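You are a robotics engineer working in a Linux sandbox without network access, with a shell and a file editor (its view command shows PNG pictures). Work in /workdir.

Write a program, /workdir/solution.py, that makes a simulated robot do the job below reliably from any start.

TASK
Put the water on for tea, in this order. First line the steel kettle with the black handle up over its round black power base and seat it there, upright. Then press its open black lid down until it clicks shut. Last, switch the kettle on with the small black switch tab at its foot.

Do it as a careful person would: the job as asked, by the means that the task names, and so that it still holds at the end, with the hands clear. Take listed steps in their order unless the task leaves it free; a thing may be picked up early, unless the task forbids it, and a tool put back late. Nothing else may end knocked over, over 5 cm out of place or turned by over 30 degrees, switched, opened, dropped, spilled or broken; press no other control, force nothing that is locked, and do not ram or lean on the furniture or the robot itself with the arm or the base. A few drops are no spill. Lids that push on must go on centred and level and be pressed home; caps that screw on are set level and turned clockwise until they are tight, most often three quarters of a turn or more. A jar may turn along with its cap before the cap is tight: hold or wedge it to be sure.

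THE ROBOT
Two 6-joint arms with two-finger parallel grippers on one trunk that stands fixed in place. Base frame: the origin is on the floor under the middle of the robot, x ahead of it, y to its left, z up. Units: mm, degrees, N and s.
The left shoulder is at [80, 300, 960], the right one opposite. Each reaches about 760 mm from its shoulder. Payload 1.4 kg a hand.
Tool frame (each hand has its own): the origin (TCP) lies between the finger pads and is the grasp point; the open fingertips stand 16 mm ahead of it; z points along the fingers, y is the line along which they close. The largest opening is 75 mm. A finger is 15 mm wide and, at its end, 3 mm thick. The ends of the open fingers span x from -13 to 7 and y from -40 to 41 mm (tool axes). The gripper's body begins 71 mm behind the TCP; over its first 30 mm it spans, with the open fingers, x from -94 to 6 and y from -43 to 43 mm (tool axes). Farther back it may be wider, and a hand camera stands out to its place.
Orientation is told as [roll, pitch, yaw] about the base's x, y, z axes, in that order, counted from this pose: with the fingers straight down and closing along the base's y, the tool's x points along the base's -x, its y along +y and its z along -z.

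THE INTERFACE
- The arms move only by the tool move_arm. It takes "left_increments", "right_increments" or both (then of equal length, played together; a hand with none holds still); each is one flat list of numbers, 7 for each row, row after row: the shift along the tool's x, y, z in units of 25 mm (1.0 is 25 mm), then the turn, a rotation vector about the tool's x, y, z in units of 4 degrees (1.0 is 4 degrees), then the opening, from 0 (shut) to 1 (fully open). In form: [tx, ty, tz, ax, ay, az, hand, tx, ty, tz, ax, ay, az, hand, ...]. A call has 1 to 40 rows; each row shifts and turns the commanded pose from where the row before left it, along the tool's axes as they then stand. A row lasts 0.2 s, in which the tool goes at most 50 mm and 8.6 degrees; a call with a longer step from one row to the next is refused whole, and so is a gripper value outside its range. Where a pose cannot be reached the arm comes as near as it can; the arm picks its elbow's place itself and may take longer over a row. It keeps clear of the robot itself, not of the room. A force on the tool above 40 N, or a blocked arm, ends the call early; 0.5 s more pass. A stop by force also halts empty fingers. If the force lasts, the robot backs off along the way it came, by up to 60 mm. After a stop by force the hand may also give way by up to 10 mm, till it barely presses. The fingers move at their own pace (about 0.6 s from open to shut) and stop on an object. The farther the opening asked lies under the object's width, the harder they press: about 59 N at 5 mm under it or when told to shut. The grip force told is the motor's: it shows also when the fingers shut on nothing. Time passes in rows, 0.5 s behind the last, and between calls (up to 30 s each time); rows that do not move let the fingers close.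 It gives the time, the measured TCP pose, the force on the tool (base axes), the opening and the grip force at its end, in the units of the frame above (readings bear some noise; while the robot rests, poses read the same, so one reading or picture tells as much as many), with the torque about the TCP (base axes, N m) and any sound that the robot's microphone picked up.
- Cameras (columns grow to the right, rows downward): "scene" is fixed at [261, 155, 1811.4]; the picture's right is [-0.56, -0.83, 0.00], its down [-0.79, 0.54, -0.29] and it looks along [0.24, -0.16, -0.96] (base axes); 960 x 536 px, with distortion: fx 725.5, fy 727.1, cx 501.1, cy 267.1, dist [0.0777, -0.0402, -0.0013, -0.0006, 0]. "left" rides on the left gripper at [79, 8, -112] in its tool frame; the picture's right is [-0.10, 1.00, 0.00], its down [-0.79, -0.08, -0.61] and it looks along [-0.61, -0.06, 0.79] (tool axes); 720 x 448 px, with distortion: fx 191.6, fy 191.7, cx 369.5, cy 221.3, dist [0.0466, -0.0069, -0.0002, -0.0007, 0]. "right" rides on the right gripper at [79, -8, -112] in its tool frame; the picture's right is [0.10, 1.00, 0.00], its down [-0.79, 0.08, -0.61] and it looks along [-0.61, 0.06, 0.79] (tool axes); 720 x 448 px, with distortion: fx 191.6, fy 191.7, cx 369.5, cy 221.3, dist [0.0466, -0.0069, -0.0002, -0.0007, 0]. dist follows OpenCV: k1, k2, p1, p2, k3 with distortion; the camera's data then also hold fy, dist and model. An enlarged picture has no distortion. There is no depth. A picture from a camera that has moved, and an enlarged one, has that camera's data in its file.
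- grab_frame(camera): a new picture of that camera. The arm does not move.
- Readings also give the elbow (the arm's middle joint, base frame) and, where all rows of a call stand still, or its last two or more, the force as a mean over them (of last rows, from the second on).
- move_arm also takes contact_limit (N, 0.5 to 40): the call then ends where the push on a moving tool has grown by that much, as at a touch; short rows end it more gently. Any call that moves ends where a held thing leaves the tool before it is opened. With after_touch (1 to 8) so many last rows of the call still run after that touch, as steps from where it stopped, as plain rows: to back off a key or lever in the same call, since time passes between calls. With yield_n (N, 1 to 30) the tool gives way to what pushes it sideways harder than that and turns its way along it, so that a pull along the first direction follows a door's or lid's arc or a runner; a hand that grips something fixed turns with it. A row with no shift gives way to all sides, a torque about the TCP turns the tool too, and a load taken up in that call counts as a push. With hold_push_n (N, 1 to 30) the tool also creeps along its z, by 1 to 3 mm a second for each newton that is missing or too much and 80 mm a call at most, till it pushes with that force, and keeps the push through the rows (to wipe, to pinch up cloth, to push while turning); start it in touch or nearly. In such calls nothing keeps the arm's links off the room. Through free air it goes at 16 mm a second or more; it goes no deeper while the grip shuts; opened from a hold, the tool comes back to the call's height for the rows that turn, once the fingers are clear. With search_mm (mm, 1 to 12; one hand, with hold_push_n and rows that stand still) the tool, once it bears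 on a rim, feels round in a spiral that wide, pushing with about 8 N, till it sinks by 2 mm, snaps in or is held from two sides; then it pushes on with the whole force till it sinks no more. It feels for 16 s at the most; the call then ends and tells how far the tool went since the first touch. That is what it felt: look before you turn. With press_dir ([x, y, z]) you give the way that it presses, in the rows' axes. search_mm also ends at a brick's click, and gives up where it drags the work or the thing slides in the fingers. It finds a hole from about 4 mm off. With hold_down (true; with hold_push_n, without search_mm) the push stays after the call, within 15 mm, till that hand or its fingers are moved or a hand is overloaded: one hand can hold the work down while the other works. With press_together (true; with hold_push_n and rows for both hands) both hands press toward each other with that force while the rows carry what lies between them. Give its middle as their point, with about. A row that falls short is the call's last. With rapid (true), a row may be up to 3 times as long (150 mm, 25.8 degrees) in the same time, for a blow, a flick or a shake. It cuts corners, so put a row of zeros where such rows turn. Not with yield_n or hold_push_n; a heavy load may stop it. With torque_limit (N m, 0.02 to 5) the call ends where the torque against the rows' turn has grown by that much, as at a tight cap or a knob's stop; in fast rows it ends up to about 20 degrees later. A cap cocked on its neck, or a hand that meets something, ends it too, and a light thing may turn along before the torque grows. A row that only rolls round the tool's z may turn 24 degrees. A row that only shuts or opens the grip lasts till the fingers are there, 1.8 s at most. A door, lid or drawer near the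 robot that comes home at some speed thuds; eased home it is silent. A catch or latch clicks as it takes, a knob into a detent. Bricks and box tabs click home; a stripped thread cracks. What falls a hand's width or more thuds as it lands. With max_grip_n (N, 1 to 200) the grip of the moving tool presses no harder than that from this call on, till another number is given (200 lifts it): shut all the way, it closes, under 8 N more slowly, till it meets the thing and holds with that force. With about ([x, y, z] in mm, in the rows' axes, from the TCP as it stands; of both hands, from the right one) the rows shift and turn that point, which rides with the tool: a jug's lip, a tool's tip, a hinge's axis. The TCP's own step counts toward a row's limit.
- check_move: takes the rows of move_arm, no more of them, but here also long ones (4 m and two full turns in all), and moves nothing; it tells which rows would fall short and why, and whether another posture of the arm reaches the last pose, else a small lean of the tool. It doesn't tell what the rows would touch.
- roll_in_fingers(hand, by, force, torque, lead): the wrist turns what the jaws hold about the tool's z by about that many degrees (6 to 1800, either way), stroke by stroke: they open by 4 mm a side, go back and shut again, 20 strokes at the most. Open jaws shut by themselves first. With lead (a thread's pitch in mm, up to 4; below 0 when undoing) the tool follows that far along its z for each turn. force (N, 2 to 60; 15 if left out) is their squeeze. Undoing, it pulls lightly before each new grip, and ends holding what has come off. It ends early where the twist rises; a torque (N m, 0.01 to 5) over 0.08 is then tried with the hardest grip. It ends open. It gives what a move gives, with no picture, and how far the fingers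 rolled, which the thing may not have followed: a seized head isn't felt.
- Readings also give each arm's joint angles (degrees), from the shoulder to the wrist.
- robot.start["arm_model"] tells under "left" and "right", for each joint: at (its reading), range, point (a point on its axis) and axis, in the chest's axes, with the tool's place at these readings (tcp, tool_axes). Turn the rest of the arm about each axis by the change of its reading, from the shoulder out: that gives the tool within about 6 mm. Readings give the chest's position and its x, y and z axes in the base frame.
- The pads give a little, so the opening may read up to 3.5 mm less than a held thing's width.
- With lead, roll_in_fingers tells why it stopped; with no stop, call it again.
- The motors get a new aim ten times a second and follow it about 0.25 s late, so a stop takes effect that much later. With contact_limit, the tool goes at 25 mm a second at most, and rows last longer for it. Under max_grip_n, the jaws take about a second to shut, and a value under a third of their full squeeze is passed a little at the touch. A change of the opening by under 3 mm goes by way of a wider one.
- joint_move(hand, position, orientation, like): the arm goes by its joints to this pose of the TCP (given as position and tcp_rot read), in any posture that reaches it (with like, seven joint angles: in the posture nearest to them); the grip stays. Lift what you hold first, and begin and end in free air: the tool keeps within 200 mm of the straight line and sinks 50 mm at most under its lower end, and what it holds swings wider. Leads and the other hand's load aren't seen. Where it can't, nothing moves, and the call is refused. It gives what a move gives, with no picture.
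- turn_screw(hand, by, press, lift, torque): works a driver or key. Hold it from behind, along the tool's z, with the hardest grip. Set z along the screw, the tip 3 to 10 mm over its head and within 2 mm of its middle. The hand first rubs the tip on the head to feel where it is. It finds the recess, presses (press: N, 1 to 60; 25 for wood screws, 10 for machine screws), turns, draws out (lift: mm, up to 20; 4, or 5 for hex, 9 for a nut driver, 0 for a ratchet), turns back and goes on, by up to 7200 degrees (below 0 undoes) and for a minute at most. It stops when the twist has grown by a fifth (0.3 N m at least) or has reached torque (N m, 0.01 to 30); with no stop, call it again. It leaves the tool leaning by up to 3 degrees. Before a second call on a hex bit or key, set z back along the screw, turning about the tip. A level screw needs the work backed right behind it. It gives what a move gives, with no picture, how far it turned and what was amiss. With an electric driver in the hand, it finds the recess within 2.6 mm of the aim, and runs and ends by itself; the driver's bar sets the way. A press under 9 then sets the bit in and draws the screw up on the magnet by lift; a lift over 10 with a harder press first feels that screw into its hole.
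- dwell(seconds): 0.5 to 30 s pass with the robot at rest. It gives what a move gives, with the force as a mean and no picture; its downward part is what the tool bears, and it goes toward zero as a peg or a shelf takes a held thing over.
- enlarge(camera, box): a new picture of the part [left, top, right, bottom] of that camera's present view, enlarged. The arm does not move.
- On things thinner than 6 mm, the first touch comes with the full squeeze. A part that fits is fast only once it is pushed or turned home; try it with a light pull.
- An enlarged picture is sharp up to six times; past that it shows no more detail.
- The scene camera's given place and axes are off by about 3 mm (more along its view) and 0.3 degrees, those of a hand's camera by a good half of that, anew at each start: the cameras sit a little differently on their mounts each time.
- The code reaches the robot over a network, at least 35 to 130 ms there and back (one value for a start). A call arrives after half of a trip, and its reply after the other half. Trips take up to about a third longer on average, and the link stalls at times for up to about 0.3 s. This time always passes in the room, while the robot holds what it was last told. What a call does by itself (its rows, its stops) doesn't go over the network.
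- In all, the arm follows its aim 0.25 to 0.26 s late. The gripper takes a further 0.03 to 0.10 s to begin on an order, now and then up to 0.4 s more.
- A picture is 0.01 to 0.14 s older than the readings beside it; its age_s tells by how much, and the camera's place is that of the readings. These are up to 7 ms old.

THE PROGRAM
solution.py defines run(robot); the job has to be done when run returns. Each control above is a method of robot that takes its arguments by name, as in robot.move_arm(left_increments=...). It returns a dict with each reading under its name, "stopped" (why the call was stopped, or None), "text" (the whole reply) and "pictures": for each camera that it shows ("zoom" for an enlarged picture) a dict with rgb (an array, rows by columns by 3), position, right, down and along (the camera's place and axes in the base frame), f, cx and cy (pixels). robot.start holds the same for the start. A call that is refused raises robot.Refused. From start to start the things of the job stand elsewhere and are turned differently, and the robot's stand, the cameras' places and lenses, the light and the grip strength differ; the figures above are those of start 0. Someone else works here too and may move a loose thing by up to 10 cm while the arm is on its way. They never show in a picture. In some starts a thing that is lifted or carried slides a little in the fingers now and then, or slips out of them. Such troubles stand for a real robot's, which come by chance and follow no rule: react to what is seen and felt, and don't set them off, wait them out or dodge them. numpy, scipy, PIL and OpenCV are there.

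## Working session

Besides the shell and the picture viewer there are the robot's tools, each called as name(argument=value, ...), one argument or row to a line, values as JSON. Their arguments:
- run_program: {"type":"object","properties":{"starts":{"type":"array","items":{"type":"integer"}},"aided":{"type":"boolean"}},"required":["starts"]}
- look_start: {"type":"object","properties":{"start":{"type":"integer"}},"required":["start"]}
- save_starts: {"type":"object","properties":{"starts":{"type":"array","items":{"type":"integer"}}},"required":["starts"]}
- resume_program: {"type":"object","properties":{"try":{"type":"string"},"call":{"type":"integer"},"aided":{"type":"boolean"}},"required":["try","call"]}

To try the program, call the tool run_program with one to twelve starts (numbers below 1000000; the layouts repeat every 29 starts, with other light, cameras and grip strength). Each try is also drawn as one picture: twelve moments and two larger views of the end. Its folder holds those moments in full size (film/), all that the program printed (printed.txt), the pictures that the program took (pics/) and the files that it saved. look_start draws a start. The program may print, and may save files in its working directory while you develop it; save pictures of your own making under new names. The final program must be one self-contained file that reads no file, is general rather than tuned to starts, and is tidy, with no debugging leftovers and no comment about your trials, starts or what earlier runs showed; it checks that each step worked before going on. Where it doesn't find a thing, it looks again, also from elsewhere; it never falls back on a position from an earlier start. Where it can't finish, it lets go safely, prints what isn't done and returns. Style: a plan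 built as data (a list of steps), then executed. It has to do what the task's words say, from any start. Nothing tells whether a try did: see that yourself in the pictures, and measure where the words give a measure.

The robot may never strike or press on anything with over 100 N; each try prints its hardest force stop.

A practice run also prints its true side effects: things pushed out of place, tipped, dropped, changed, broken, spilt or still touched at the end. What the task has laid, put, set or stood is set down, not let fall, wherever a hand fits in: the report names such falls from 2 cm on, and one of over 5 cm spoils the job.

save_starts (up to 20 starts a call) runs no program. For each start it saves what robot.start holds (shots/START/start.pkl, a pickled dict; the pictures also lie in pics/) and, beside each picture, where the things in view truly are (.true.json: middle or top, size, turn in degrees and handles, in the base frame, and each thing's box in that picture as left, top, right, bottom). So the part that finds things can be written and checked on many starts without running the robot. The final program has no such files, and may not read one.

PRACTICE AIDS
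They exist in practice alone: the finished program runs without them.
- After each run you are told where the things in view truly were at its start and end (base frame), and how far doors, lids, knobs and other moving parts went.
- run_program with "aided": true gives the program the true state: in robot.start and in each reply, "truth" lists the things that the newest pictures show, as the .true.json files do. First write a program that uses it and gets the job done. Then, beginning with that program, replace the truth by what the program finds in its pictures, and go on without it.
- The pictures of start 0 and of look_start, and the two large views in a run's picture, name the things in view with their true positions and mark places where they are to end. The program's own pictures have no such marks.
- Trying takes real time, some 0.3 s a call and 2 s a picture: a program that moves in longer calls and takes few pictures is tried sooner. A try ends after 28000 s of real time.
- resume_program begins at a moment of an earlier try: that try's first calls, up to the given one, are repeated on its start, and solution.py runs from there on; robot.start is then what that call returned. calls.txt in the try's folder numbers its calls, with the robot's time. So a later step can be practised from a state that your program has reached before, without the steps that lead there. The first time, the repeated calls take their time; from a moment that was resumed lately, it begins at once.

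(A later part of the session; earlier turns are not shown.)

```bash
cd /workdir; sed -n 520,1085p dev/prog.py
```

```text
        else:
            self.command = command
            self.finish(reply)

    def drive(self, goal, speed=None, touching=False):
        """Goes to joint angles: in a straight line if a speed (mm/s) is given, else by the joints."""
        before, sag = self.joints, self.sag(goal, self.load)
        friction = self.FRICTION + self.LOAD_FRICTION * abs(sag)
        aim = goal + sag + self.bias + friction * np.clip((goal - before) / .3, -1, 1)
        aim = np.clip(aim, self.linkage.low + .5, self.linkage.high - .5)
        command = self.linkage.chain(aim)[0]
        if speed:
            self.send_line(command, speed)
        else:
            self.send_joints(command, aim)
        if not touching:
            sliding = np.clip((self.joints - before) / .3, -1, 1)
            lag = aim - self.joints - self.sag(self.joints, self.load) - friction * sliding
            slack = friction * (1 - abs(sliding))
            self.bias = np.clip(self.bias + .5 * (np.clip(self.bias, lag - slack, lag + slack) - self.bias), -6, 6)

    def sweep(self, goal):
        """Goes a long way by the joints, in stages."""
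        stages = int(abs(goal - self.joints).max() // 30) + 1
        for joints in np.linspace(self.joints, goal, stages + 1)[1:]:
            self.drive(joints)

    def go(self, pose, speed=None, touching=False):
        self.drive(self.linkage.solve(pose, self.joints)[0], speed, touching)

    def go_exactly(self, pose, speed):
        for _ in range(3):
            self.go(pose, speed)
            if (apart(self.pose, pose) < [1.5, .7]).all():
                break

    def relax(self):
        """Stops bearing or pressing anything."""
        self.load, self.bias = self.UNLOADED, np.zeros(6)
        with suppress(Stopped):
            self.go(self.pose, SLOW, touching=True)

    def set_opening(self, opening):
        self.opening = opening
        self.send_rows([np.zeros(6)] * 5)


# ---------------------------------------------------------------------------- the job

def handle_grasp(skew, roll, side=1):
    """Fingers above and below the handle's top bar, so that the kettle cannot swing in them.

    They come in skew to the bar, from one side or the other, which keeps them off the open lid.
    A roll about the bar leaves the wrist room to bear the weight, but makes the hold less firm.
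    """
    return shift(GRIP_POINT) @ turn(-side * roll * X) @ pointing(180. - side * skew, 0, -side * 90.)


def fingertip(place, direction):
    return shift(place) @ direction @ shift(-FINGERTIP)


CARRYING_GRASPS = [handle_grasp(45, 15), handle_grasp(54, 10)]
TURNING_GRASPS = CARRYING_GRASPS + [handle_grasp(45, 15, -1), handle_grasp(54, 10, -1), handle_grasp(42, 22)]
TURNS = (0, 25, -25, 40, -40, 55, -55)
LID_FINGERS = [pointing(towards, dip, -90.) for dip in (30, 24, 17) for towards in (165, 150)]
TAB_FINGERS = [pointing(185, dip, 0.) for dip in (55, 48, 42)]
GRASP_OPENING, STAND_OFF, CARRY_HEIGHT = .75, 95., 38.
HANDLE_FROM_ARM = 226.
WORK_AREA = lattice([220, 330, 0], 110) + [600, 50, 0]


class Job:
    """What is known of kettle and base, and the moves of which the plan is made."""

    def __init__(self, robot):
        self.robot, self.arm, self.idle_arm = robot, Arm(robot, 'left'), Arm(robot, 'right')
        self.counter, self.lid = COUNTER_HEIGHT, LID_OPEN
        self.kettle = self.base = None  # in the room, as the scene camera has them
        self.near = None  # the kettle as the hand's camera and the arm's readings have it
        self.grasp = self.grip = self.picked_from = None  # grip: the hand in the held kettle's frame
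        self.close_by = False

    # -- looking

    def hand_view(self):
        view = View(self.robot.grab_frame(camera=self.arm.hand)['pictures'][self.arm.hand])
        view.hide([apply(self.arm.pose, part) for part in hand_parts(self.arm.gap)], 1.5)
        return view

    def scene_view(self, around=None):
        """The scene camera's picture, whole or enlarged about some points, with the arms masked."""
        if around is None:
            view = View(self.robot.grab_frame(camera='scene')['pictures']['scene'])
        else:
            whole = View(self.robot.start['pictures']['scene'])
            pixels = np.clip(whole.pixels(around), 0, whole.free.shape[::-1])
            frame = [int(x) for x in (*pixels.min(0), *pixels.max(0))]
            view = View(self.robot.enlarge(camera='scene', box=frame)['pictures']['zoom'])
        held = self.grip is not None
        view.hide(self.arm.parts(tool=self.kettle @ self.grip if held else None), 4 if held else 12)
        view.hide(self.idle_arm.parts(), 12)
        return view

    def find_kettle(self, view, poses, offsets, width, spread, tries):
        """The best fit of the kettle; the lid is taken to have moved where it fits clearly better so."""
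        found = view.search(partial(kettle_outline, lid=self.lid), poses, offsets, width, spread, tries)
        other = view.fit(partial(kettle_outline, lid=LID_OPEN - self.lid), found.pose, found.pose, spread)
        same = view.fit(partial(kettle_outline, lid=self.lid), other.pose, found.pose, spread, (3, 3))
        if other.share > .8 and other.merit() > max(1.06 * found.merit(), 1.06 * same.merit(), 35):
            self.lid, found = LID_OPEN - self.lid, other
        return found

    def spot_kettle(self, view, slack):
        """The standing kettle where it was if it still shows there, or else anywhere on the counter."""
        spread = [30, 30, 8 * slack, 3 * slack, 3 * slack, 15]
        if self.kettle is not None:
            height = SEAT_HEIGHT if self.base is not None and self.gap_to_base() < BASE_RADIUS else 0.
            before = upright([*self.kettle[:2, 3], self.counter + height], heading(self.kettle[:3, 0]))
            found = self.find_kettle(view, [before], lattice([20, 20, 0], 5), 4 * slack, spread, 1)
            if found.count > 45 and found.share > .8:
                return found.pose
        poses = [upright(place + self.counter * Z, yaw) for place in WORK_AREA for yaw in range(0, 360, 12)]
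        found = self.find_kettle(view, poses, lattice([50, 50, 0], 10), 6 * slack, spread, 8)
        return found.pose if found.count > 45 and found.share > .65 else None

    def spot_base(self, view, places):
        """The base where it was if it still shows there, or else near one of the places."""
        view.hide([apply(self.kettle, part) for part in kettle_parts(self.lid)], 4)
        flat = [.1, .01, .01, .01]
        if self.base is not None:
            before = upright([*self.base[:2, 3], self.counter])
            found = view.fit(base_outline, before, before, [2, 2, *flat], (5, 4, 3, 3))
            if found.count > 15 and found.share > .5:
                return found.pose
        poses = [upright([x, y, self.counter]) for x, y, _ in places]
        found = view.search(base_outline, poses, lattice([56, 56, 0], 7), 6, [30, 30, *flat], 5)
        inside = view.pixels(apply(found.pose, ring(np.arange(0, 360, 20)) * 50 + SEAT_HEIGHT * Z))[None]
        light = view.sample(view.layers[..., 1], inside)[view.sample(view.free, inside) > 0]
        dark = len(light) > 3 and np.median(light) < view.darkness
        return found.pose if found.count > 24 and found.share > .55 and dark else None

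    def look_out(self, yaw):
        """Holds the hand high and near the shoulder, where it hides nothing and sees the counter."""
        place = self.arm.linkage.points[1] + 330 * ring(yaw) + 230 * Z
        self.swing(shift(place) @ pointing(yaw, 30, 0.), 100)

    def survey(self):
        """Finds kettle and base with the scene camera; failing that, from elsewhere and with the hand's."""
        kettle = base = None
        for yaw, camera in ((None, 'scene'), (-50, 'scene'), (10, 'scene'), (-25, 'hand'), (-50, 'hand')):
            if yaw is not None:
                self.look_out(yaw)
            view = self.scene_view() if camera == 'scene' else self.hand_view()
            if kettle is None:
                kettle = self.spot_kettle(view, 1 if camera == 'scene' else 2)
                if kettle is not None and self.kettle is None:
                    self.counter = kettle[2, 3]
            if kettle is not None:
                self.kettle = kettle
                base = self.spot_base(view, WORK_AREA)
                if base is None and self.base is not None and self.gap_to_base() < BASE_RADIUS:
                    base = self.base
            if base is not None:
                self.base = base
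                return
        raise Trouble('the kettle was not found' if kettle is None else 'the base was not found')

    def look_close(self, doubt=10):
        """Finds the kettle with the hand's camera, within about that many mm of where it is expected."""
        view = self.hand_view()
        axes = (Y, self.grasp[:3, 1] * np.sign(self.grasp[1, 1]))
        swung = [self.near @ turn_about(GRIP_POINT, angle * axis) for angle in range(-42, 20, 6) for axis in axes]
        askew = [turn_about(view.eye, 5 * axis) @ self.near for axis in (X, Y, Z, -X, -Y, -Z)]
        fits = []
        for poses, extent in (([], doubt), (swung, 10), (askew, max(doubt, 35))):
            offsets = lattice([extent] * 3, 5)
            fits.append(self.find_kettle(view, [self.near] + poses, offsets, 4, [20, 20, 20, 4, 4, 4], 4))
            if fits[-1].count > 40 and fits[-1].share > .8:
                break
        found = max(fits, key=Fit.merit)
        if found.count < 35 or found.share < .62:
            raise Trouble('the hand does not see the kettle where it was')
        self.near = found.pose
        return view

    def look_under(self, view):
        """Places the base relative to the kettle, from a hand's view in which the kettle was just found."""
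        view.hide([apply(self.near, part) for part in kettle_parts(self.lid)], 2)
        to_hand = self.near @ inverse(self.kettle)
        expected = to_hand @ upright([*self.base[:2, 3], self.counter])
        for extent, doubt, count, share in ((20, 20, 16, .55), (0, 2, 9, .7), (110, 20, 26, .7)):
            found = view.search(base_outline, [expected], lattice([extent, extent, 0], 4), 4,
                                [doubt, doubt, 3, 1, 1, .01], 1)
            if found.count >= count and found.share > share:
                self.base = inverse(to_hand) @ found.pose
                return True
        return False

    def look_over(self):
        """Finds the kettle with the scene camera, enlarged to take in the base as well."""
        view = self.scene_view(np.vstack([apply(self.kettle, box([-100, -120, 0], [140, 100, 300])),
                                          self.base[:3, 3] + box([-150, -150, 0], [150, 150, 0])]))
        found = self.find_kettle(view, [self.kettle], lattice([12, 12, 0], 4), 4, [15, 15, 8, 3, 3, 4], 1)
        if found.count > 35 and found.share > .6:
            self.kettle = found.pose
        return view

    def sees_base(self, hand_view, scene_view):
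        """Finds the base anew: with the hand's camera once the kettle is over it, or else from above."""
        if self.gap_to_base() < 50 and self.look_under(hand_view):
            return True
        base = self.spot_base(scene_view, self.base[:3, 3] + lattice([110, 110, 0], 110))
        self.base = self.base if base is None else base
        return base is not None

    def gap_to_base(self):
        return np.linalg.norm(self.kettle[:2, 3] - self.base[:2, 3])

    # -- moving the empty hand

    def make_room(self):
        """Turns the idle arm out to its side, away from the counter and from the working hand."""
        self.idle_arm.sweep(self.idle_arm.linkage.rest - [28, 0, 0, 0, 0, 0])

    def clearance(self, joints):
        """How far arm and hand stay from the kettle and the counter at these joint angles."""
        points = np.vstack([(part[:, None] + part).reshape(-1, 3) / 2 for part in self.arm.parts(joints)[1:]])
        if self.kettle is None:
            return points[:, 2].min() - self.counter - HINGE[2] - LID_LENGTH
        local = apply(inverse(self.kettle), points)
        beside, above = np.hypot(local[:, 0], local[:, 1]) - BODY_RADII[0], local[:, 2] - HINGE[2] - KNOB[2]
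        return min(np.hypot(np.maximum(beside, 0), np.maximum(above, 0)).min(),
                   cdist(local, np.vstack([HANDLE, TAB[:3, 3]])).min() - 15,
                   cdist(local, [apply(lid_frame(self.lid), LID_MIDDLE * X)]).min() - LID_RADIUS,
                   2 * (points[:, 2].min() - self.counter))

    def swing_over(self, pose, room):
        """Goes over to a pose with the shoulder raised till there is that much room; gives the joints there."""
        start, goal = self.arm.joints, self.arm.linkage.solve(pose, self.arm.joints)[0]
        for lift in range(0, 70, 8):
            rise = np.array([0, -lift, 0, 0, 0, 0])
            if all(self.clearance(start + rise + t * (goal - start)) > room for t in np.linspace(.1, .9, 12)):
                break
        if lift:
            self.arm.sweep(start + rise)
        self.arm.sweep(goal + rise)
        return goal

    def swing(self, pose, room):
        self.arm.sweep(self.swing_over(pose, room))

    @staticmethod
    def choose(options, leeway, ample=12):
        """The first option that leaves the joints ample room, or else the roomiest."""
        rooms = []
        for option in options:
            rooms.append(leeway(option))
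            if rooms[-1] >= ample:
                return option
        if max(rooms) < 0:
            raise Trouble('the kettle is out of reach')
        return options[int(np.argmax(rooms))]

    def close_in(self, target, tolerance, speed):
        """Brings the hand to a pose in the kettle's frame, by sight."""
        self.close_by = True
        for _ in range(5):
            self.arm.go_exactly(self.near @ target, speed)
            self.look_close()
            if (apart(self.arm.pose, self.near @ target) < [tolerance, tolerance]).all():
                return
        if (apart(self.arm.pose, self.near @ target) > [2 * tolerance, 2 * tolerance]).any():
            raise Trouble('the hand does not get to its place')

    def press(self, target, forces):
        """Pushes the fingertips down at a pose in the kettle's frame, ever harder till it clicks or holds."""
        clicks = self.arm.clicks
        with suppress(Stopped):
            for force in forces:
                self.arm.load = (force * Z, FINGERTIP)
                self.arm.go(self.near @ target, GENTLE if force == 0 else SLOW, touching=True)
                if self.arm.clicks > clicks:
                    break
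        self.arm.load = Arm.UNLOADED
        self.arm.go(self.near @ shift(35 * Z) @ target, SLOW)

    def back_off(self):
        if self.close_by:
            self.arm.go(self.arm.pose @ shift(-STAND_OFF * Z), FAST)
        self.close_by = False

    # -- seating the kettle

    def over_base(self, height):
        """The kettle at a height over its base, turned so that handle and tab are easy to reach."""
        yaw = heading(self.base[:3, 3] - self.arm.linkage.points[0]) + HANDLE_FROM_ARM
        return self.base @ upright(height * Z, yaw - heading(self.base[:3, 0]))

    def grasp_leeway(self, grasp, start, end):
        """The room that the joints have while they take the kettle from one pose to another."""
        load, start, end = self.weight(grasp), start @ grasp, end @ grasp
        return min(*(self.arm.leeway(pose @ shift(-STAND_OFF * Z)) + 4 for pose in (start, end)),
                   *(self.arm.leeway(pose, load) for pose in [start] + path(start, end, 130, 40)))

    def make_handy(self):
        """Where no firm grasp reaches all the way to the base, first turns the kettle on the spot."""
        seat = self.over_base(SEAT_HEIGHT)
        angle = self.choose(TURNS, lambda option: max(
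            self.grasp_leeway(grasp, self.kettle @ turn(option * Z), seat) for grasp in CARRYING_GRASPS), 5)
        if angle:
            self.approach(TURNING_GRASPS, self.kettle @ turn(angle * Z))
            self.take_handle()
            self.lift_kettle()
            self.put_down(self.picked_from @ turn(angle * Z))
            self.survey()

    def approach(self, grasps, goal):
        """Picks a grasp that reaches the goal, and comes down behind the handle if that has stayed put."""
        planned_for = self.kettle
        self.grasp = self.choose(grasps, lambda option: self.grasp_leeway(option, planned_for, goal))
        joints = self.swing_over(self.kettle @ self.grasp @ shift(-STAND_OFF * Z), 100)
        self.survey()
        if (apart(planned_for, self.kettle) > [12, 6]).any():
            raise Trouble('the kettle has been moved')
        self.arm.sweep(joints)

    def approach_handle(self):
        self.approach(CARRYING_GRASPS, self.over_base(SEAT_HEIGHT))

    def take_handle(self):
        self.arm.set_opening(GRASP_OPENING)
        self.near = self.kettle
        self.look_close(35)
        for distance, tolerance, speed in ((55, 5, FAST), (20, 3.5, SLOW), (0, 2.2, GENTLE)):
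            self.close_in(self.grasp @ shift(-distance * Z), tolerance, speed)
        self.arm.set_opening(0.)
        if not 1.6 * HANDLE_RADIUS < self.arm.gap < 3 * HANDLE_RADIUS:
            raise Trouble('the fingers have not got the handle')
        self.look_close()
        self.grip, self.picked_from = inverse(self.near) @ self.arm.pose, self.kettle

    @staticmethod
    def weight(grip, share=1.):
        return -share * KETTLE_WEIGHT * Z, apply(inverse(grip), KETTLE_MIDDLE)

    def bear(self, share):
        self.arm.load = self.weight(self.grip, share)

    def shift_kettle(self, goal, touching=False):
        """One short move of the held kettle, with its pose kept up by the arm's readings."""
        before, hand = self.arm.pose, self.kettle @ self.grip
        try:
            self.arm.go(moved(before, difference(hand, goal @ self.grip)), touching=touching)
        finally:
            self.kettle = moved(hand, difference(before, self.arm.pose)) @ inverse(self.grip)
        if self.arm.gap < HANDLE_RADIUS:
            raise Trouble('the kettle has slipped out of the fingers')

    def watch(self):
        """Finds the held kettle in the fingers and in the room; gives both cameras' views."""
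        self.near = self.arm.pose @ inverse(self.grip)
        hand_view = self.look_close()
        grip = inverse(self.near) @ self.arm.pose
        self.kettle, self.grip = self.kettle @ self.grip @ inverse(grip), grip
        return hand_view, self.look_over()

    def lift_kettle(self):
        for share in (.4, .8):
            self.bear(share)
            self.shift_kettle(self.picked_from, touching=True)
        self.bear(1.)
        self.shift_kettle(shift(22 * Z) @ self.picked_from, touching=True)

    def carry_kettle(self):
        """Carries the kettle over and brings it down in stages, as long as it is seen to be lined up."""
        tries_when_low = misses = 0
        for _ in range(60):
            views = self.watch()
            if (apart(self.grip, self.grasp) > [18, 13]).any():
                raise Trouble('the kettle has slid in the fingers')
            sees_base = self.sees_base(*views)
            gap, seat = self.gap_to_base(), inverse(self.over_base(SEAT_HEIGHT)) @ self.kettle
            misses = misses + 1 if gap < 25 and not sees_base else 0
            if misses > 4:
                raise Trouble('the base is not under the kettle')
            low = seat[2, 3] < 14
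            tries_when_low += low
            if sees_base and low and gap < 2 + .4 * tries_when_low and tilt(seat) < 2.5:
                return
            if gap < 8 and misses < 2:
                self.shift_kettle(self.over_base(SEAT_HEIGHT + 9 if sees_base else CARRY_HEIGHT))
                continue
            clear = gap < 16 or apply(self.kettle, lowest_edge(self.kettle))[2] > self.counter + BASE_HEIGHT + 5
            step = path(self.kettle, self.over_base(CARRY_HEIGHT), 36, 12)[0] if clear else self.kettle
            if gap > 36 or not clear:
                step = upright([*step[:2, 3], self.counter + CARRY_HEIGHT], heading(step[:3, 0]))
            self.shift_kettle(step)
        raise Trouble('the kettle does not get over its base')

    def lower_kettle(self):
        self.set_down(self.over_base(SEAT_HEIGHT))

    def set_down(self, place):
        """Lowers the kettle onto a place, hands its weight over, and opens the fingers."""
        for pose in path(self.kettle, shift(-3 * Z) @ place, 8, 4):
            self.shift_kettle(pose, touching=pose[2, 3] < place[2, 3] + 5)
        bias = self.arm.bias
        for share in (.7, .35, 0.):
            self.bear(share)
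            self.arm.bias = share * bias
            self.shift_kettle(shift(-2 * Z) @ place, touching=True)
        self.release()

    def put_down(self, place):
        """Takes the kettle to a place on the counter and leaves it standing there.

        One that has swung far in the fingers goes as it hangs, lands on its lowest edge, and is
        stood up about that edge.
        """
        for _ in range(20):
            with suppress(Trouble):
                self.watch()
            self.bear(1.)
            firm = self.arm.gap < 2.7 * HANDLE_RADIUS and self.arm.leeway(place @ self.grip, self.arm.load) > 0
            standing_grip = self.grip if firm else self.grasp
            hanging = place @ standing_grip @ inverse(self.grip)
            edge = lowest_edge(hanging)
            now, landing = apply(self.kettle, edge), apply(place, edge)
            if np.linalg.norm(landing[:2] - now[:2]) < 10 and apart(self.kettle, hanging)[1] < 5:
                break
            lowest = apply(self.kettle, lowest_edge(self.kettle))[2]
            near_base = np.linalg.norm(now[:2] - self.base[:2, 3]) < BASE_RADIUS + (90 if firm else 20)
            clear = self.counter + BASE_HEIGHT * near_base + 14
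            step = path(shift(now - self.kettle[:3, 3]) @ self.kettle,
                        shift([*landing[:2], clear] - hanging[:3, 3]) @ hanging, 36, 12)[0] @ shift(-edge)
            self.shift_kettle(step if lowest > clear - 10 else shift((clear - lowest) * Z) @ self.kettle)
        if not firm:
            self.shift_kettle(shift(landing - now) @ self.kettle, touching=True)
            self.kettle, self.grip = self.kettle @ self.grip @ inverse(standing_grip), standing_grip
            self.bear(.7)
        self.set_down(place)
        self.leave_handle()

    def release(self):
        self.arm.relax()
        self.arm.set_opening(GRASP_OPENING)
        self.near, self.grip = self.arm.pose @ inverse(self.grip), None

    def leave_handle(self):
        self.look_close()
        for distance, speed in ((35, SLOW), (STAND_OFF, FAST)):
            self.arm.go(self.near @ self.grasp @ shift(-distance * Z), speed)
        self.close_by = False

    def is_seated(self):
        """A kettle that stands level and near the middle of the base is down in its recess."""
        if self.near is None or self.gap_to_base() > 25:
            return False
        views = self.look_close(20), self.look_over()
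        if tilt(self.kettle) > 1.6 or abs(self.kettle[2, 3] - self.counter - SEAT_HEIGHT) > 9:
            return False
        self.kettle = upright([*self.kettle[:2, 3], self.counter + SEAT_HEIGHT], heading(self.kettle[:3, 0]))
        return self.sees_base(*views) and self.gap_to_base() < 7.5

    # -- lid and switch

    def shut_lid(self):
        knob = apply(lid_frame(0.), KNOB)
        arc = [apply(lid_frame(LID_OPEN), KNOB) + 40 * X] + [apply(lid_frame(a), KNOB) - 6 * X + 6 * Z for a in (55, 35, 18)]
        fingers = self.choose(LID_FINGERS, lambda option: min(
            self.arm.leeway(self.near @ fingertip(place, option)) for place in (arc[0], knob - 20 * X)))
        self.arm.set_opening(0.)
        self.swing(self.near @ fingertip(arc[0] + 40 * X + 15 * Z, fingers), 25)
        self.look_close(30)
        self.close_in(fingertip(arc[0], fingers), 4, SLOW)
        clicks = self.arm.clicks
        for place in arc[1:]:
            self.arm.go(self.near @ fingertip(place, fingers), SLOW)
        self.press(fingertip(knob - 8 * X - 4 * Z, fingers), (0, 3) if self.arm.clicks > clicks else (0, 3, 6, 9))
        self.arm.go(self.near @ fingertip(arc[0] + 20 * Z, fingers), FAST)
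        self.close_by = False

    def lid_is_shut(self):
        self.look_close(30)
        return self.lid == 0

    def press_tab(self):
        fingers = self.choose(TAB_FINGERS, lambda option: self.arm.leeway(self.near @ TAB @ fingertip(-12 * Z, option)))
        self.swing(self.near @ TAB @ fingertip([55, 0, 95], fingers), 30)
        self.look_close(35)
        self.close_in(TAB @ fingertip([10, 0, 35], fingers), 5, FAST)
        self.close_in(TAB @ fingertip([3, 0, 12], fingers), 3, SLOW)
        self.press(TAB @ fingertip([3, 0, -11], fingers), (0, 2, 4, 7))

    def lamp_is_lit(self):
        """The tab has a blue lamp that shines while the kettle heats."""
        view = self.look_close()
        patch = view.pixels(apply(self.near @ TAB, lattice([12, 12, 0], 1) - [5, 0, 6]))
        red, _, blue = view.sample(view.rgb, patch[None])[0].T
        return np.sum((blue > red + 25) & (blue > 1.6 * red)) > 12

    def clear_away(self):
        self.back_off()
        self.arm.drive(self.arm.joints + [0, -15, 0, 0, 0, 0])

    # -- after trouble

    def let_go(self):
        """Sets down what the hand still holds, and takes the hand away from the kettle."""
        if self.grip is not None and self.arm.gap > HANDLE_RADIUS:
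            with suppress(Trouble):
                self.put_down(self.picked_from)
        if self.grip is not None:
            self.release()
        self.arm.relax()
        if self.arm.gap > HANDLE_RADIUS:
            self.arm.set_opening(GRASP_OPENING)
        self.back_off()

    def recover(self):
        self.let_go()
        self.survey()
        self.near = self.kettle


# ---------------------------------------------------------------------------- the plan

Step = namedtuple('Step', 'aim moves check attempts')

PLAN = [
    Step('seat the kettle on its base',
         [Job.make_room, Job.survey, Job.make_handy, Job.approach_handle, Job.take_handle, Job.lift_kettle,
          Job.carry_kettle, Job.lower_kettle, Job.leave_handle],
         Job.is_seated, 8),
    Step('press the lid shut', [Job.shut_lid], Job.lid_is_shut, 3),
    Step('switch the kettle on', [Job.press_tab], Job.lamp_is_lit, 3),
]


def carry_out(job, step):
    for _ in range(step.attempts):
        try:
            for move in step.moves:
                move(job)
        except Trouble as trouble:
            print(f'While trying to {step.aim}: {trouble}.')
            with suppress(Trouble):
                job.recover()
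        if job.grip is not None:
            return False
        with suppress(Trouble):
            if step.check(job):
                return True
            job.back_off()
    return False


def run(robot):
    job = Job(robot)
    for number, step in enumerate(PLAN):
        if not carry_out(job, step):
            print('Not done: ' + '; '.join(left.aim for left in PLAN[number:]) + '.')
            return
    job.clear_away()
    print('The kettle is on its base, shut and switched on.')
```

```bash
cd /workdir; cat dev/debug.py; ls runs/035_start41; grep -n -i refus runs/035_start41/*.txt | head; cat runs/035_start41/calls.txt | sed -n 15,70p
```

```text
# ======== development hooks
import pickle, sys, time, copy
sys.path.insert(0,'/workdir/dev')
import lib as _lib
np.set_printoptions(precision=1,suppress=True,linewidth=200)
_LOG=open('log.txt','w'); _S=dict(r=None,T={},views=[],calls=0)
def _log(*a): print(f"[{_S['r']['time_s']:.0f}s]" if _S['r'] else '',*a,file=_LOG,flush=True)
_read=Arm.read
def _r(self,reply):
    _S['r']=reply
    if reply.get('truth'): _S['T'].update(_lib.truth(reply['truth']))
    e=_lib.extra(reply)
    if e and reply is not self.robot.start and any('heard' in l or 'stop' in l for l in e): _log('  reply',e)
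    return _read(self,reply)
Arm.read=_r
_fk=Job.find_kettle
def _f(j,*a):
    lid=j.lid; f=_fk(j,*a); _S.setdefault('fits',[]).append(f"K{f.count}/{f.share:.2f}"+('' if lid==j.lid else f' LID={j.lid:.0f}')); return f
Job.find_kettle=_f
_search=View.search
def _s(self,outline,*a):
    f=_search(self,outline,*a)
    if outline is base_outline: _S.setdefault('fits',[]).append(f"B{f.count}/{f.share:.2f}")
    return f
View.search=_s
_fit=View.fit
def _ft(self,outline,*a):
    f=_fit(self,outline,*a)
    if outline is base_outline and len(a)==4: _S.setdefault('fits',[]).append(f"b{f.count}/{f.share:.2f}")
    return f
View.fit=_ft
_init=View.__init__
def _i(self,p):
    self.pic=p; _init(self,p)
View.__init__=_i
def _state(j):
    s=' '.join(_S.pop('fits',[])); T=_S['T']
    if 'kettle' in T and j.kettle is not None:
        K=_lib.kettle_pose6(T); b=np.array(T['kettle base']['centre'])
        s+=f" | true h {K[2,3]-760:.0f} tilt {tilt(K):.1f} off {K[:2,3]-b[:2]} lid {T['kettle lid']['now']:.0f}"
    if j.kettle is not None and j.base is not None:
        s+=f" | est h {j.kettle[2,3]-j.base[2,3]:.0f} tilt {tilt(j.kettle):.1f}/{tilt(j.base):.1f} off {j.kettle[:2,3]-j.base[:2,3]}"
    if j.near is not None:
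        H=inverse(j.near)@j.arm.pose; s+=f" | hand {H[:3,3]}"
        if j.grip is not None: s+=f" slid {difference(j.grasp,j.grip)[3:]} gap {j.arm.gap} F {_S['r'][j.arm.hand+'_gripper_force']} bias {j.arm.bias}"
    return s
def _wrap(name):
    if not hasattr(Job,name): return None
    f=getattr(Job,name)
    def w(j,*a,**k):
        try: r=f(j,*a,**k)
        except Trouble as t: _log(name,'TROUBLE',t,_state(j)); raise
        caller=sys._getframe(1).f_code.co_name
        if (name,caller) in (('watch','carry_kettle'),('sees_base','is_seated')): return r
        _log({'sees_base':'watch'}.get(name,name),r if isinstance(r,(bool,np.bool_)) else '',_state(j), *(('grasp',[i for i,g in enumerate(TURNING_GRASPS) if g is j.grasp],'q',j.arm.joints.round()) if name=='approach' else ())); return r
    setattr(Job,name,w); return w
_W={n:_wrap(n) for n in ('survey','approach','close_in','take_handle','lift_kettle','watch','sees_base','carry_kettle','put_down','set_down','leave_handle','is_seated','shut_lid','lid_is_shut','press','press_tab','lamp_is_lit','let_go')}
PLAN=[Step(s.aim,[_W.get(m.__name__,m) for m in s.moves],_W.get(s.check.__name__,s.check),s.attempts) for s in PLAN]

class _Proxy:
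    def __init__(s,r): s._r=r
    def __getattr__(s,n):
        a=getattr(s._r,n)
        if n not in ('grab_frame','enlarge'): return a
        def f(**k):
            r=a(**k)
            if 'heard' in r['text']: _log('  picture reply',r['text'])
            if r.get('truth'): _S['T'].update(_lib.truth(r['truth']))
            return r
        return f
_run=run
def run(robot):
    t=time.time(); c=time.process_time()
    try: _run(_Proxy(robot))
    finally:
        _log('real',round(time.time()-t),'cpu',round(time.process_time()-c))
        for r in _LK: r['pic']=dict(r['pic'],rgb=cv2.imencode('.jpg',np.asarray(r['pic']['rgb'],np.uint8),[1,98])[1]); r['free']=cv2.imencode('.png',r['free'])[1]
        pickle.dump(_LK,open('looks.pkl','wb'))
_JL=open('joints.txt','w')
def _jw(name):
    f=getattr(Arm,name)
    def w(a,command,x):
        if name=='send_line' and sys._getframe(1).f_code.co_name=='send_joints': _log('REFUSED',a.joints,a.load[0])
        before=a.joints.copy(); aim=a.linkage.solve(command,a.joints)[0]
        try: f(a,command,x)
        finally: print(name[5],_S['r']['time_s'],round(a.load[0][2],1),*np.r_[before,aim,a.joints,a.sag(a.joints,a.load),a.bias].round(3),file=_JL,flush=True)
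    setattr(Arm,name,w)
_jw('send_line'); _jw('send_joints')

_LK=[]
def _vw(name):
    f=getattr(Job,name)
    def w(j,*a):
        v=f(j,*a)
        _LK.append(dict(kind=name,by=sys._getframe(1).f_code.co_name,t=_S['r']['time_s'],pic=v.pic,free=v.free.copy(),T=dict(_S['T']),pose=j.arm.pose,gap=j.arm.gap,
            state={k:x for k,x in vars(j).items() if k not in ('robot','arm','idle_arm')}))
        return v
    setattr(Job,name,w)
_vw('hand_view'); _vw('scene_view')
calls.txt
film
film.png
joints.txt
log.txt
looks.pkl
pics
printed.txt
solution.py
runs/035_start41/log.txt:2:[18s] REFUSED [ 26.4 -32.6 124.9   1.7 110.2  44. ] [0. 0. 0.]
runs/035_start41/log.txt:3:[21s] REFUSED [ 39.7 -38.6 140.7 -27.3 121.   66.1] [0. 0. 0.]
15 30.9 s move_arm
16 31.0 s grab_frame
17 32.6 s move_arm
18 33.4 s move_arm
19 33.5 s grab_frame
20 35.2 s move_arm
21 36.0 s move_arm
22 36.1 s grab_frame
23 38.4 s move_arm
24 38.4 s grab_frame
25 39.5 s joint_move
26 40.4 s joint_move
27 41.2 s joint_move
28 41.3 s grab_frame
29 42.2 s enlarge
30 42.5 s grab_frame
31 42.8 s enlarge
32 44.0 s joint_move
33 44.0 s grab_frame
34 44.4 s enlarge
35 45.6 s joint_move
36 45.7 s grab_frame
37 46.0 s enlarge
38 47.3 s joint_move
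39 47.3 s grab_frame
40 47.8 s enlarge
41 49.0 s joint_move
42 49.8 s joint_move
43 50.6 s joint_move
44 51.4 s joint_move
45 52.2 s joint_move
46 53.0 s joint_move
47 53.8 s joint_move
48 54.6 s joint_move
49 55.4 s joint_move
50 56.2 s joint_move
51 57.0 s joint_move
52 57.8 s joint_move
53 58.6 s joint_move
54 59.6 s move_arm
55 61.4 s move_arm
56 61.5 s grab_frame
57 63.7 s move_arm
58 64.9 s move_arm
59 65.7 s move_arm
60 67.3 s move_arm
61 67.4 s grab_frame
62 68.5 s joint_move
63 68.6 s grab_frame
64 70.3 s joint_move
65 71.2 s joint_move
66 72.0 s joint_move
67 72.1 s grab_frame
68 73.4 s joint_move
69 74.3 s joint_move
70 75.9 s move_arm
```

```bash
cd /workdir; cut -c1-260 runs/035_start41/log.txt | sed -n '1,8p;12,26p'; tail -12 runs/035_start41/log.txt | cut -c1-220; head -16 runs/035_start41/calls.txt
```

```text
[1s] survey  K185/1.00 B74/0.94 | true h -0 tilt 0.2 off [-192.7 -159.1] lid 82 | est h -0 tilt 0.1/0.0 off [-192.8 -160.9]
[18s] REFUSED [ 26.4 -32.6 124.9   1.7 110.2  44. ] [0. 0. 0.]
[21s] REFUSED [ 39.7 -38.6 140.7 -27.3 121.   66.1] [0. 0. 0.]
[24s] survey  K185/1.00 b84/0.93 | true h -0 tilt 0.2 off [-192.7 -159.1] lid 82 | est h -0 tilt 0.1/0.0 off [-192.6 -160.9]
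[26s] approach   | true h -0 tilt 0.2 off [-192.7 -159.1] lid 82 | est h -0 tilt 0.1/0.0 off [-192.6 -160.9] grasp [0] q [ 53.   5. 157. -57. 131.  88.]
[31s] close_in  K103/0.94 K102/0.94 | true h -0 tilt 0.2 off [-192.7 -159.1] lid 82 | est h -0 tilt 0.1/0.0 off [-192.6 -160.9] | hand [135.6 -37.8 189.2]
[33s] close_in  K103/0.97 | true h -0 tilt 0.2 off [-192.7 -159.1] lid 82 | est h -0 tilt 0.1/0.0 off [-192.6 -160.9] | hand [110.6 -13.8 183.9]
[36s] close_in  K96/0.97 | true h -0 tilt 0.1 off [-192.7 -160.2] lid 82 | est h -0 tilt 0.1/0.0 off [-192.6 -160.9] | hand [ 98.    0.5 179.9]
[41s] watch  K85/0.91 K99/0.88 | true h 22 tilt 13.7 off [-221.2 -179.3] lid 82 | est h 21 tilt 13.8/0.0 off [-222.1 -181. ] | hand [ 98.1  -4.2 174.8] slid [ 1.5 17.2 -1.1] gap 38.1 F 6.0 bias [-0.2 -0.1 -0.3 -0.1 -0.2  0. ]
[44s] watch  K85/0.93 K102/0.91 | true h 33 tilt 13.8 off [-221.5 -179.4] lid 82 | est h 33 tilt 13.8/0.0 off [-222.1 -181.3] | hand [100.6  -3.5 175.1] slid [ 1.5 17.  -1.6] gap 27.7 F 53.3 bias [-0.2  0.1 -0.2 -0.3  0.1 -0.2]
[46s] watch  K87/0.95 K99/0.93 | true h 41 tilt 14.8 off [-198.8 -168. ] lid 82 | est h 40 tilt 15.0/0.0 off [-199.2 -170.4] | hand [100.8  -3.3 175.8] slid [ 1.7 16.8 -1.7] gap 27.8 F 52.8 bias [ 0.   0.1 -0.1  0.3  0.1 -0.2]
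[47s] watch  K88/0.96 K98/0.92 | true h 38 tilt 16.6 off [-187.1 -160.6] lid 82 | est h 37 tilt 16.6/0.0 off [-187.7 -162. ] | hand [100.6  -3.2 175.3] slid [ 1.5 16.7 -1.6] gap 27.8 F 53.2 bias [ 0.1 -0.1 -0.1  0.6  0.1 -0. ]
[61s] set_down   | true h -0 tilt 0.2 off [-205.  -169.4] lid 82 | est h 15 tilt 3.6/0.0 off [-180.4 -160.3] | hand [ 97.  -0. 180.]
[65s] leave_handle  K20/0.26 K84/0.94 | true h -0 tilt 0.2 off [-205.  -169.4] lid 82 | est h 15 tilt 3.6/0.0 off [-180.4 -160.3] | hand [164.7 -63.6 197.7]
[65s] put_down   | true h -0 tilt 0.2 off [-205.  -169.4] lid 82 | est h 15 tilt 3.6/0.0 off [-180.4 -160.3] | hand [164.7 -63.6 197.7]
[67s] let_go   | true h -0 tilt 0.2 off [-205.  -169.4] lid 82 | est h 15 tilt 3.6/0.0 off [-180.4 -160.3] | hand [164.4 -63.5 197.4]
[67s] survey  K185/1.00 b80/0.89 | true h -0 tilt 0.2 off [-205.  -169.4] lid 82 | est h -0 tilt 0.1/0.0 off [-204.8 -170.6] | hand [164.4 -63.5 197.4]
[67s] is_seated False  | true h -0 tilt 0.2 off [-205.  -169.4] lid 82 | est h -0 tilt 0.1/0.0 off [-204.8 -170.6] | hand [161.6 -62.2 207.6]
[68s] survey  K185/1.00 b78/0.87 | true h -0 tilt 0.2 off [-205.  -169.4] lid 82 | est h -0 tilt 0.1/0.0 off [-204.7 -170.6] | hand [161.6 -62.2 207.6]
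[72s] survey  K193/1.00 b82/0.91 | true h -0 tilt 0.2 off [-205.  -169.4] lid 82 | est h -1 tilt 0.1/0.0 off [-204.8 -170.6] | hand [ 154.5 -117.5  396.7]
[74s] approach   | true h -0 tilt 0.2 off [-205.  -169.4] lid 82 | est h -1 tilt 0.1/0.0 off [-204.8 -170.6] | hand [164.6 -65.4 197.5] grasp [0] q [ 62.   9. 149. -49. 145.  94.]
[79s] close_in  K103/0.93 K99/0.93 | true h -0 tilt 0.2 off [-205.  -169.4] lid 82 | est h -1 tilt 0.1/0.0 off [-204.8 -170.6] | hand [134.1 -38.3 187.7]
[80s] close_in  K101/0.97 | true h -0 tilt 0.2 off [-205.  -169.4] lid 82 | est h -1 tilt 0.1/0.0 off [-204.8 -170.6] | hand [111.6 -14.8 184.8]
[129s] close_in  K126/1.00 K126/1.00 | true h 16 tilt 0.2 off [ 0.7 -0.1] lid 82 | est h 17 tilt 0.0/0.4 off [0.1 1.1] | hand [129.8  -5.9 284. ]
[132s]   reply ['heard: click']
[140s] press   | true h 16 tilt 0.2 off [ 0.7 -0.1] lid -0 | est h 17 tilt 0.0/0.4 off [0.1 1.1] | hand [-12.1  -7.2 256.7]
[142s] shut_lid   | true h 16 tilt 0.2 off [ 0.7 -0.1] lid -0 | est h 17 tilt 0.0/0.4 off [0.1 1.1] | hand [125.6  -6.6 308.6]
[142s] lid_is_shut True K131/0.99 LID=0 | true h 16 tilt 0.2 off [ 0.7 -0.1] lid -0 | est h 17 tilt 0.0/0.4 off [0.1 1.1] | hand [120.7  -9.5 309.3]
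[152s] close_in  K88/0.89 K68/0.93 K71/0.95 | true h 16 tilt 0.2 off [ 0.7 -0.1] lid -0 | est h 17 tilt 0.0/0.4 off [0.1 1.1] | hand [  65.7 -114.4   74. ]
[153s] close_in  K72/0.94 | true h 16 tilt 0.2 off [ 0.7 -0.1] lid -0 | est h 17 tilt 0.0/0.4 off [0.1 1.1] | hand [  62.7 -107.5   50.8]
[155s]   reply ['heard: click']
[157s] press   | true h 16 tilt 0.2 off [ 0.7 -0.1] lid -0 | est h 17 tilt 0.0/0.4 off [0.1 1.1] | hand [  61.7 -106.3   60.8]
[157s] press_tab   | true h 16 tilt 0.2 off [ 0.7 -0.1] lid -0 | est h 17 tilt 0.0/0.4 off [0.1 1.1] | hand [  61.7 -106.3   60.8]
[157s] lamp_is_lit True K67/0.82 | true h 16 tilt 0.2 off [ 0.7 -0.1] lid -0 | est h 17 tilt 0.0/0.4 off [0.1 1.1] | hand [  56.5 -104.    61.8]
[159s] real 303 cpu 37
1 1.1 s joint_move
2 1.2 s grab_frame
3 14.5 s joint_move
4 15.6 s joint_move
5 16.5 s joint_move
6 17.5 s joint_move
7 20.6 s move_arm
8 24.0 s move_arm
9 24.1 s grab_frame
10 25.5 s joint_move
11 26.5 s joint_move
12 28.1 s move_arm
13 28.2 s grab_frame
14 29.9 s move_arm
15 30.9 s move_arm
16 31.0 s grab_frame
```

View /workdir/runs/035_start41/film.png

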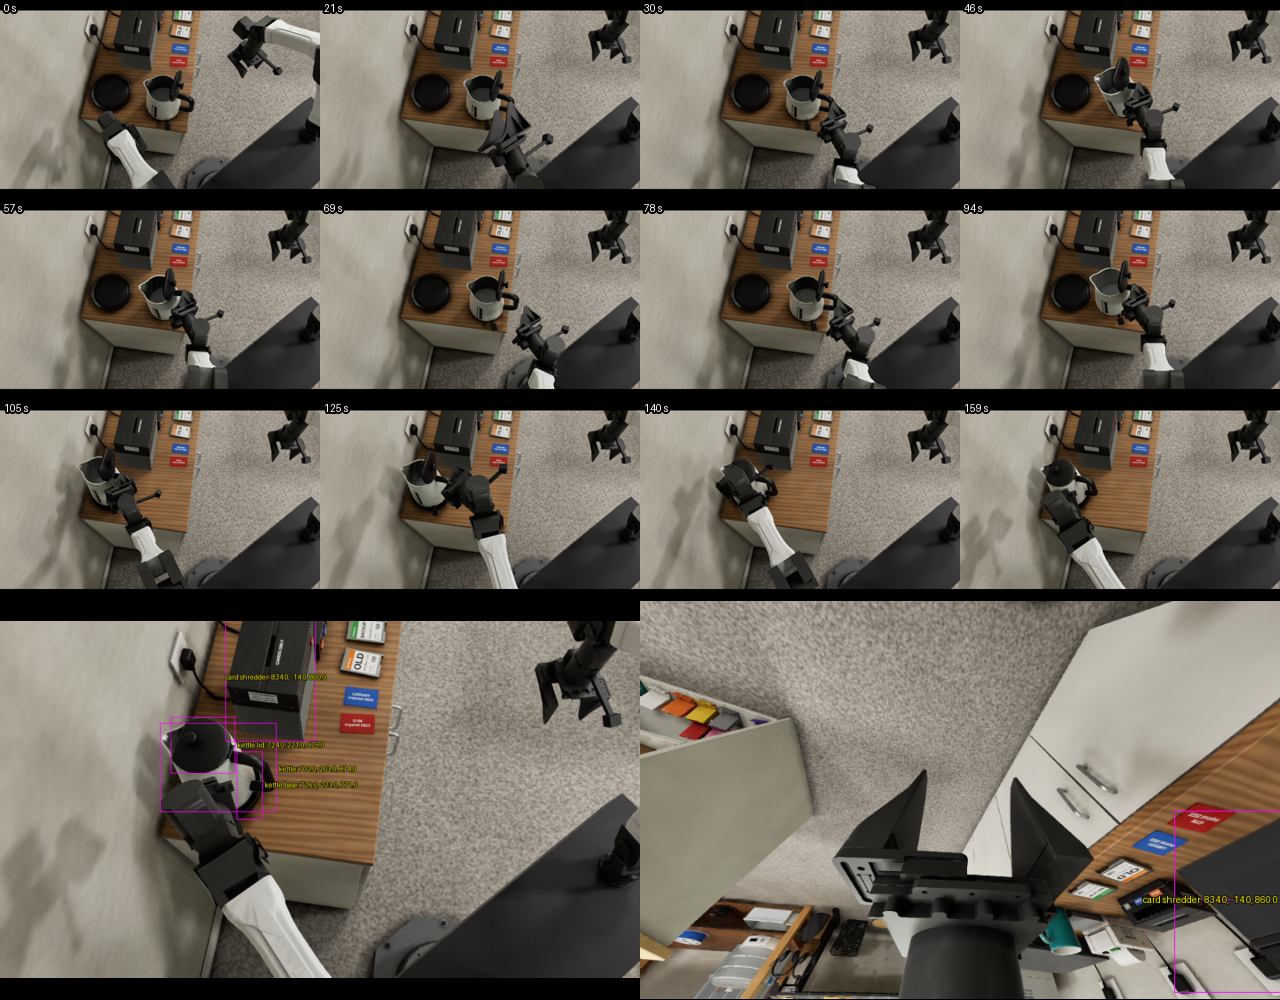

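View /workdir/runs/034_start30/film.png

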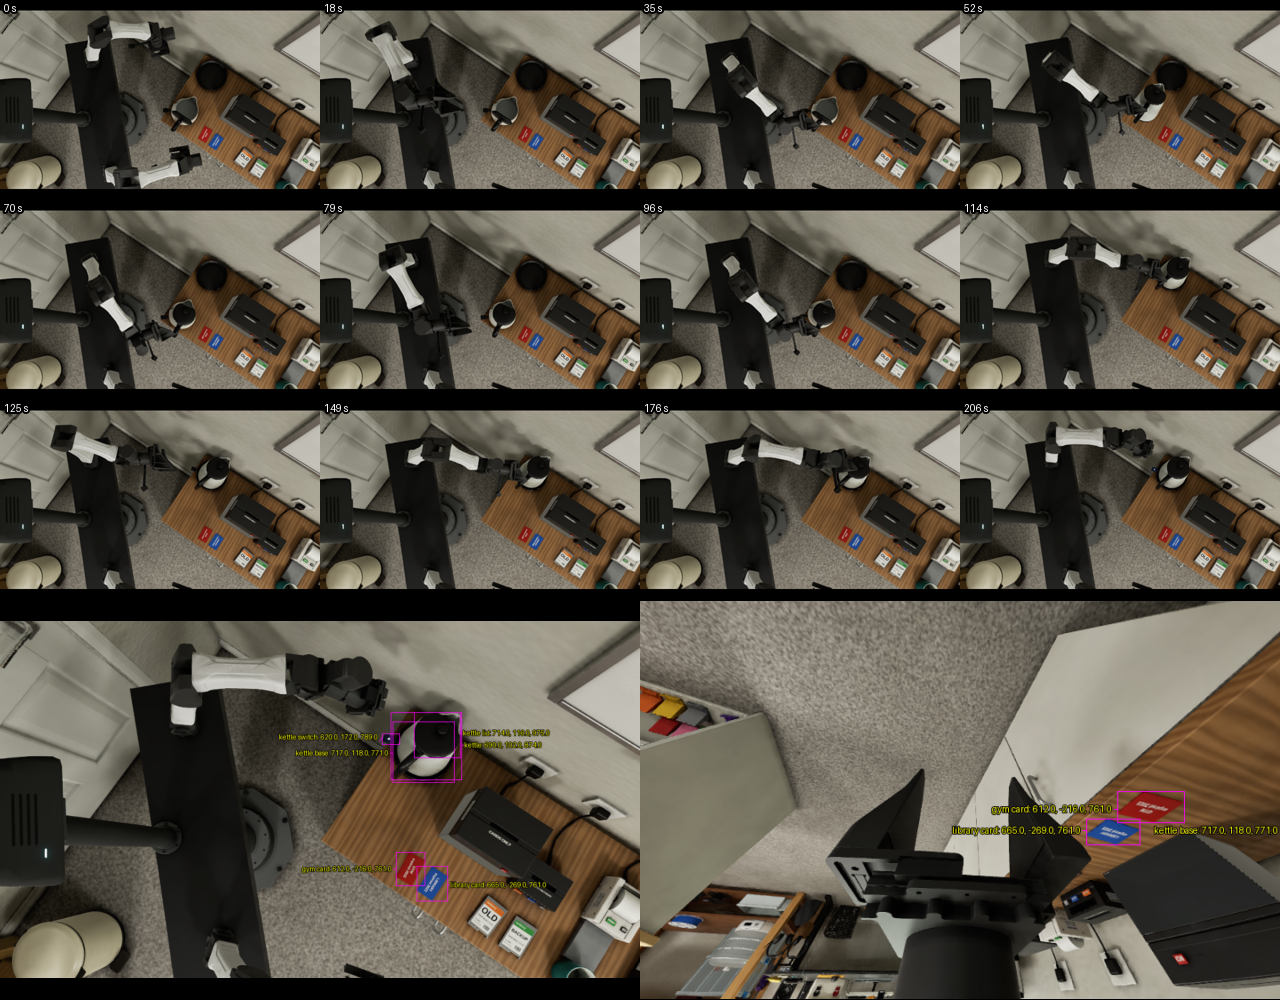

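```bash
cd /workdir; ls shots | head -30; python3 - <<'E'
import json,glob
f=sorted(glob.glob('shots/0/pics/*scene*.true.json')+glob.glob('shots/0/*scene*.true.json')+glob.glob('start0/pics/*true*'))
print(f)
d=json.load(open(f[0]))
for t in (d if isinstance(d,list) else d.get('things',d)):
    s=json.dumps(t)
    if 'kettle' in s: print(s)
E
ls runs/034_start30 runs/034_start30/film; cat runs/034_start30/printed.txt; sed -n 20,60p runs/034_start30/calls.txt | tr '\n' ';'
```

```text
0
1
10
11
12
13
14
15
16
17
18
19
2
3
4
5
6
7
8
9
['shots/0/pics/000_scene.true.json']
{"name": "kettle", "centre": [522.0, -43.0, 858.0], "size": [219.0, 156.0, 196.0], "yaw": -135.0, "tilt": 0, "foot_top_z": [760.0, 956.0], "handles": [[455.0, -109.0, 873.0]], "box": [426, 165, 591, 306]}
{"name": "kettle base", "top": [627.0, 175.0, 777.0], "size": [20.0, 20.0], "yaw": -145.0}
{"name": "kettle lid", "centre": [507.0, -58.0, 1016.0], "handles": [[491.0, -73.0, 1036.0]], "moves": "turns", "axis": [0.71, -0.71, 0.0], "pivot": [500.0, -64.0, 959.0], "now": 81.8, "shut_open": [0.0, 82.0], "box": [517, 145, 557, 247]}
{"name": "kettle switch", "centre": [436.0, 9.0, 782.0], "handles": [[431.0, 10.0, 786.0]], "moves": "turns", "axis": [-0.26, -0.97, 0.0], "pivot": [474.0, -2.0, 782.0], "now": 0.0, "shut_open": [0.0, 14.0], "box": [504, 298, 527, 333]}
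{"name": "kettle base", "centre": [627.0, 175.0, 771.0], "size": [179.0, 179.0, 23.0], "yaw": -55.0, "tilt": 0, "foot_top_z": [760.0, 783.0], "box": [285, 220, 412, 342]}
runs/034_start30:
calls.txt
film
film.png
pics
printed.txt
solution.py

runs/034_start30/film:
00_0s.png
01_18s.png
02_35s.png
03_52s.png
04_70s.png
05_79s.png
06_96s.png
07_114s.png
08_125s.png
09_149s.png
10_176s.png
11_206s.png
While trying to seat the kettle on its base: the kettle has slid in the fingers.
The kettle is on its base, shut and switched on.
20 28.4 s move_arm;21 29.2 s move_arm;22 30.0 s move_arm;23 30.1 s grab_frame;24 32.0 s move_arm;25 32.8 s move_arm;26 32.9 s grab_frame;27 35.1 s move_arm;28 35.1 s grab_frame;29 36.1 s joint_move;30 37.0 s joint_move;31 37.8 s joint_move;32 37.9 s grab_frame;33 38.5 s enlarge;34 39.7 s joint_move;35 39.8 s grab_frame;36 41.0 s enlarge;37 43.3 s joint_move;38 43.4 s grab_frame;39 43.7 s enlarge;40 44.8 s joint_move;41 44.9 s grab_frame;42 45.6 s enlarge;43 45.9 s grab_frame;44 46.2 s enlarge;45 47.2 s joint_move;46 47.3 s grab_frame;47 47.6 s enlarge;48 48.6 s joint_move;49 48.7 s grab_frame;50 49.0 s enlarge;51 50.1 s joint_move;52 50.2 s grab_frame;53 50.5 s enlarge;54 51.7 s joint_move;55 52.5 s joint_move;56 53.3 s joint_move;57 54.1 s joint_move;58 54.9 s joint_move;59 55.7 s joint_move;60 56.5 s joint_move;
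```

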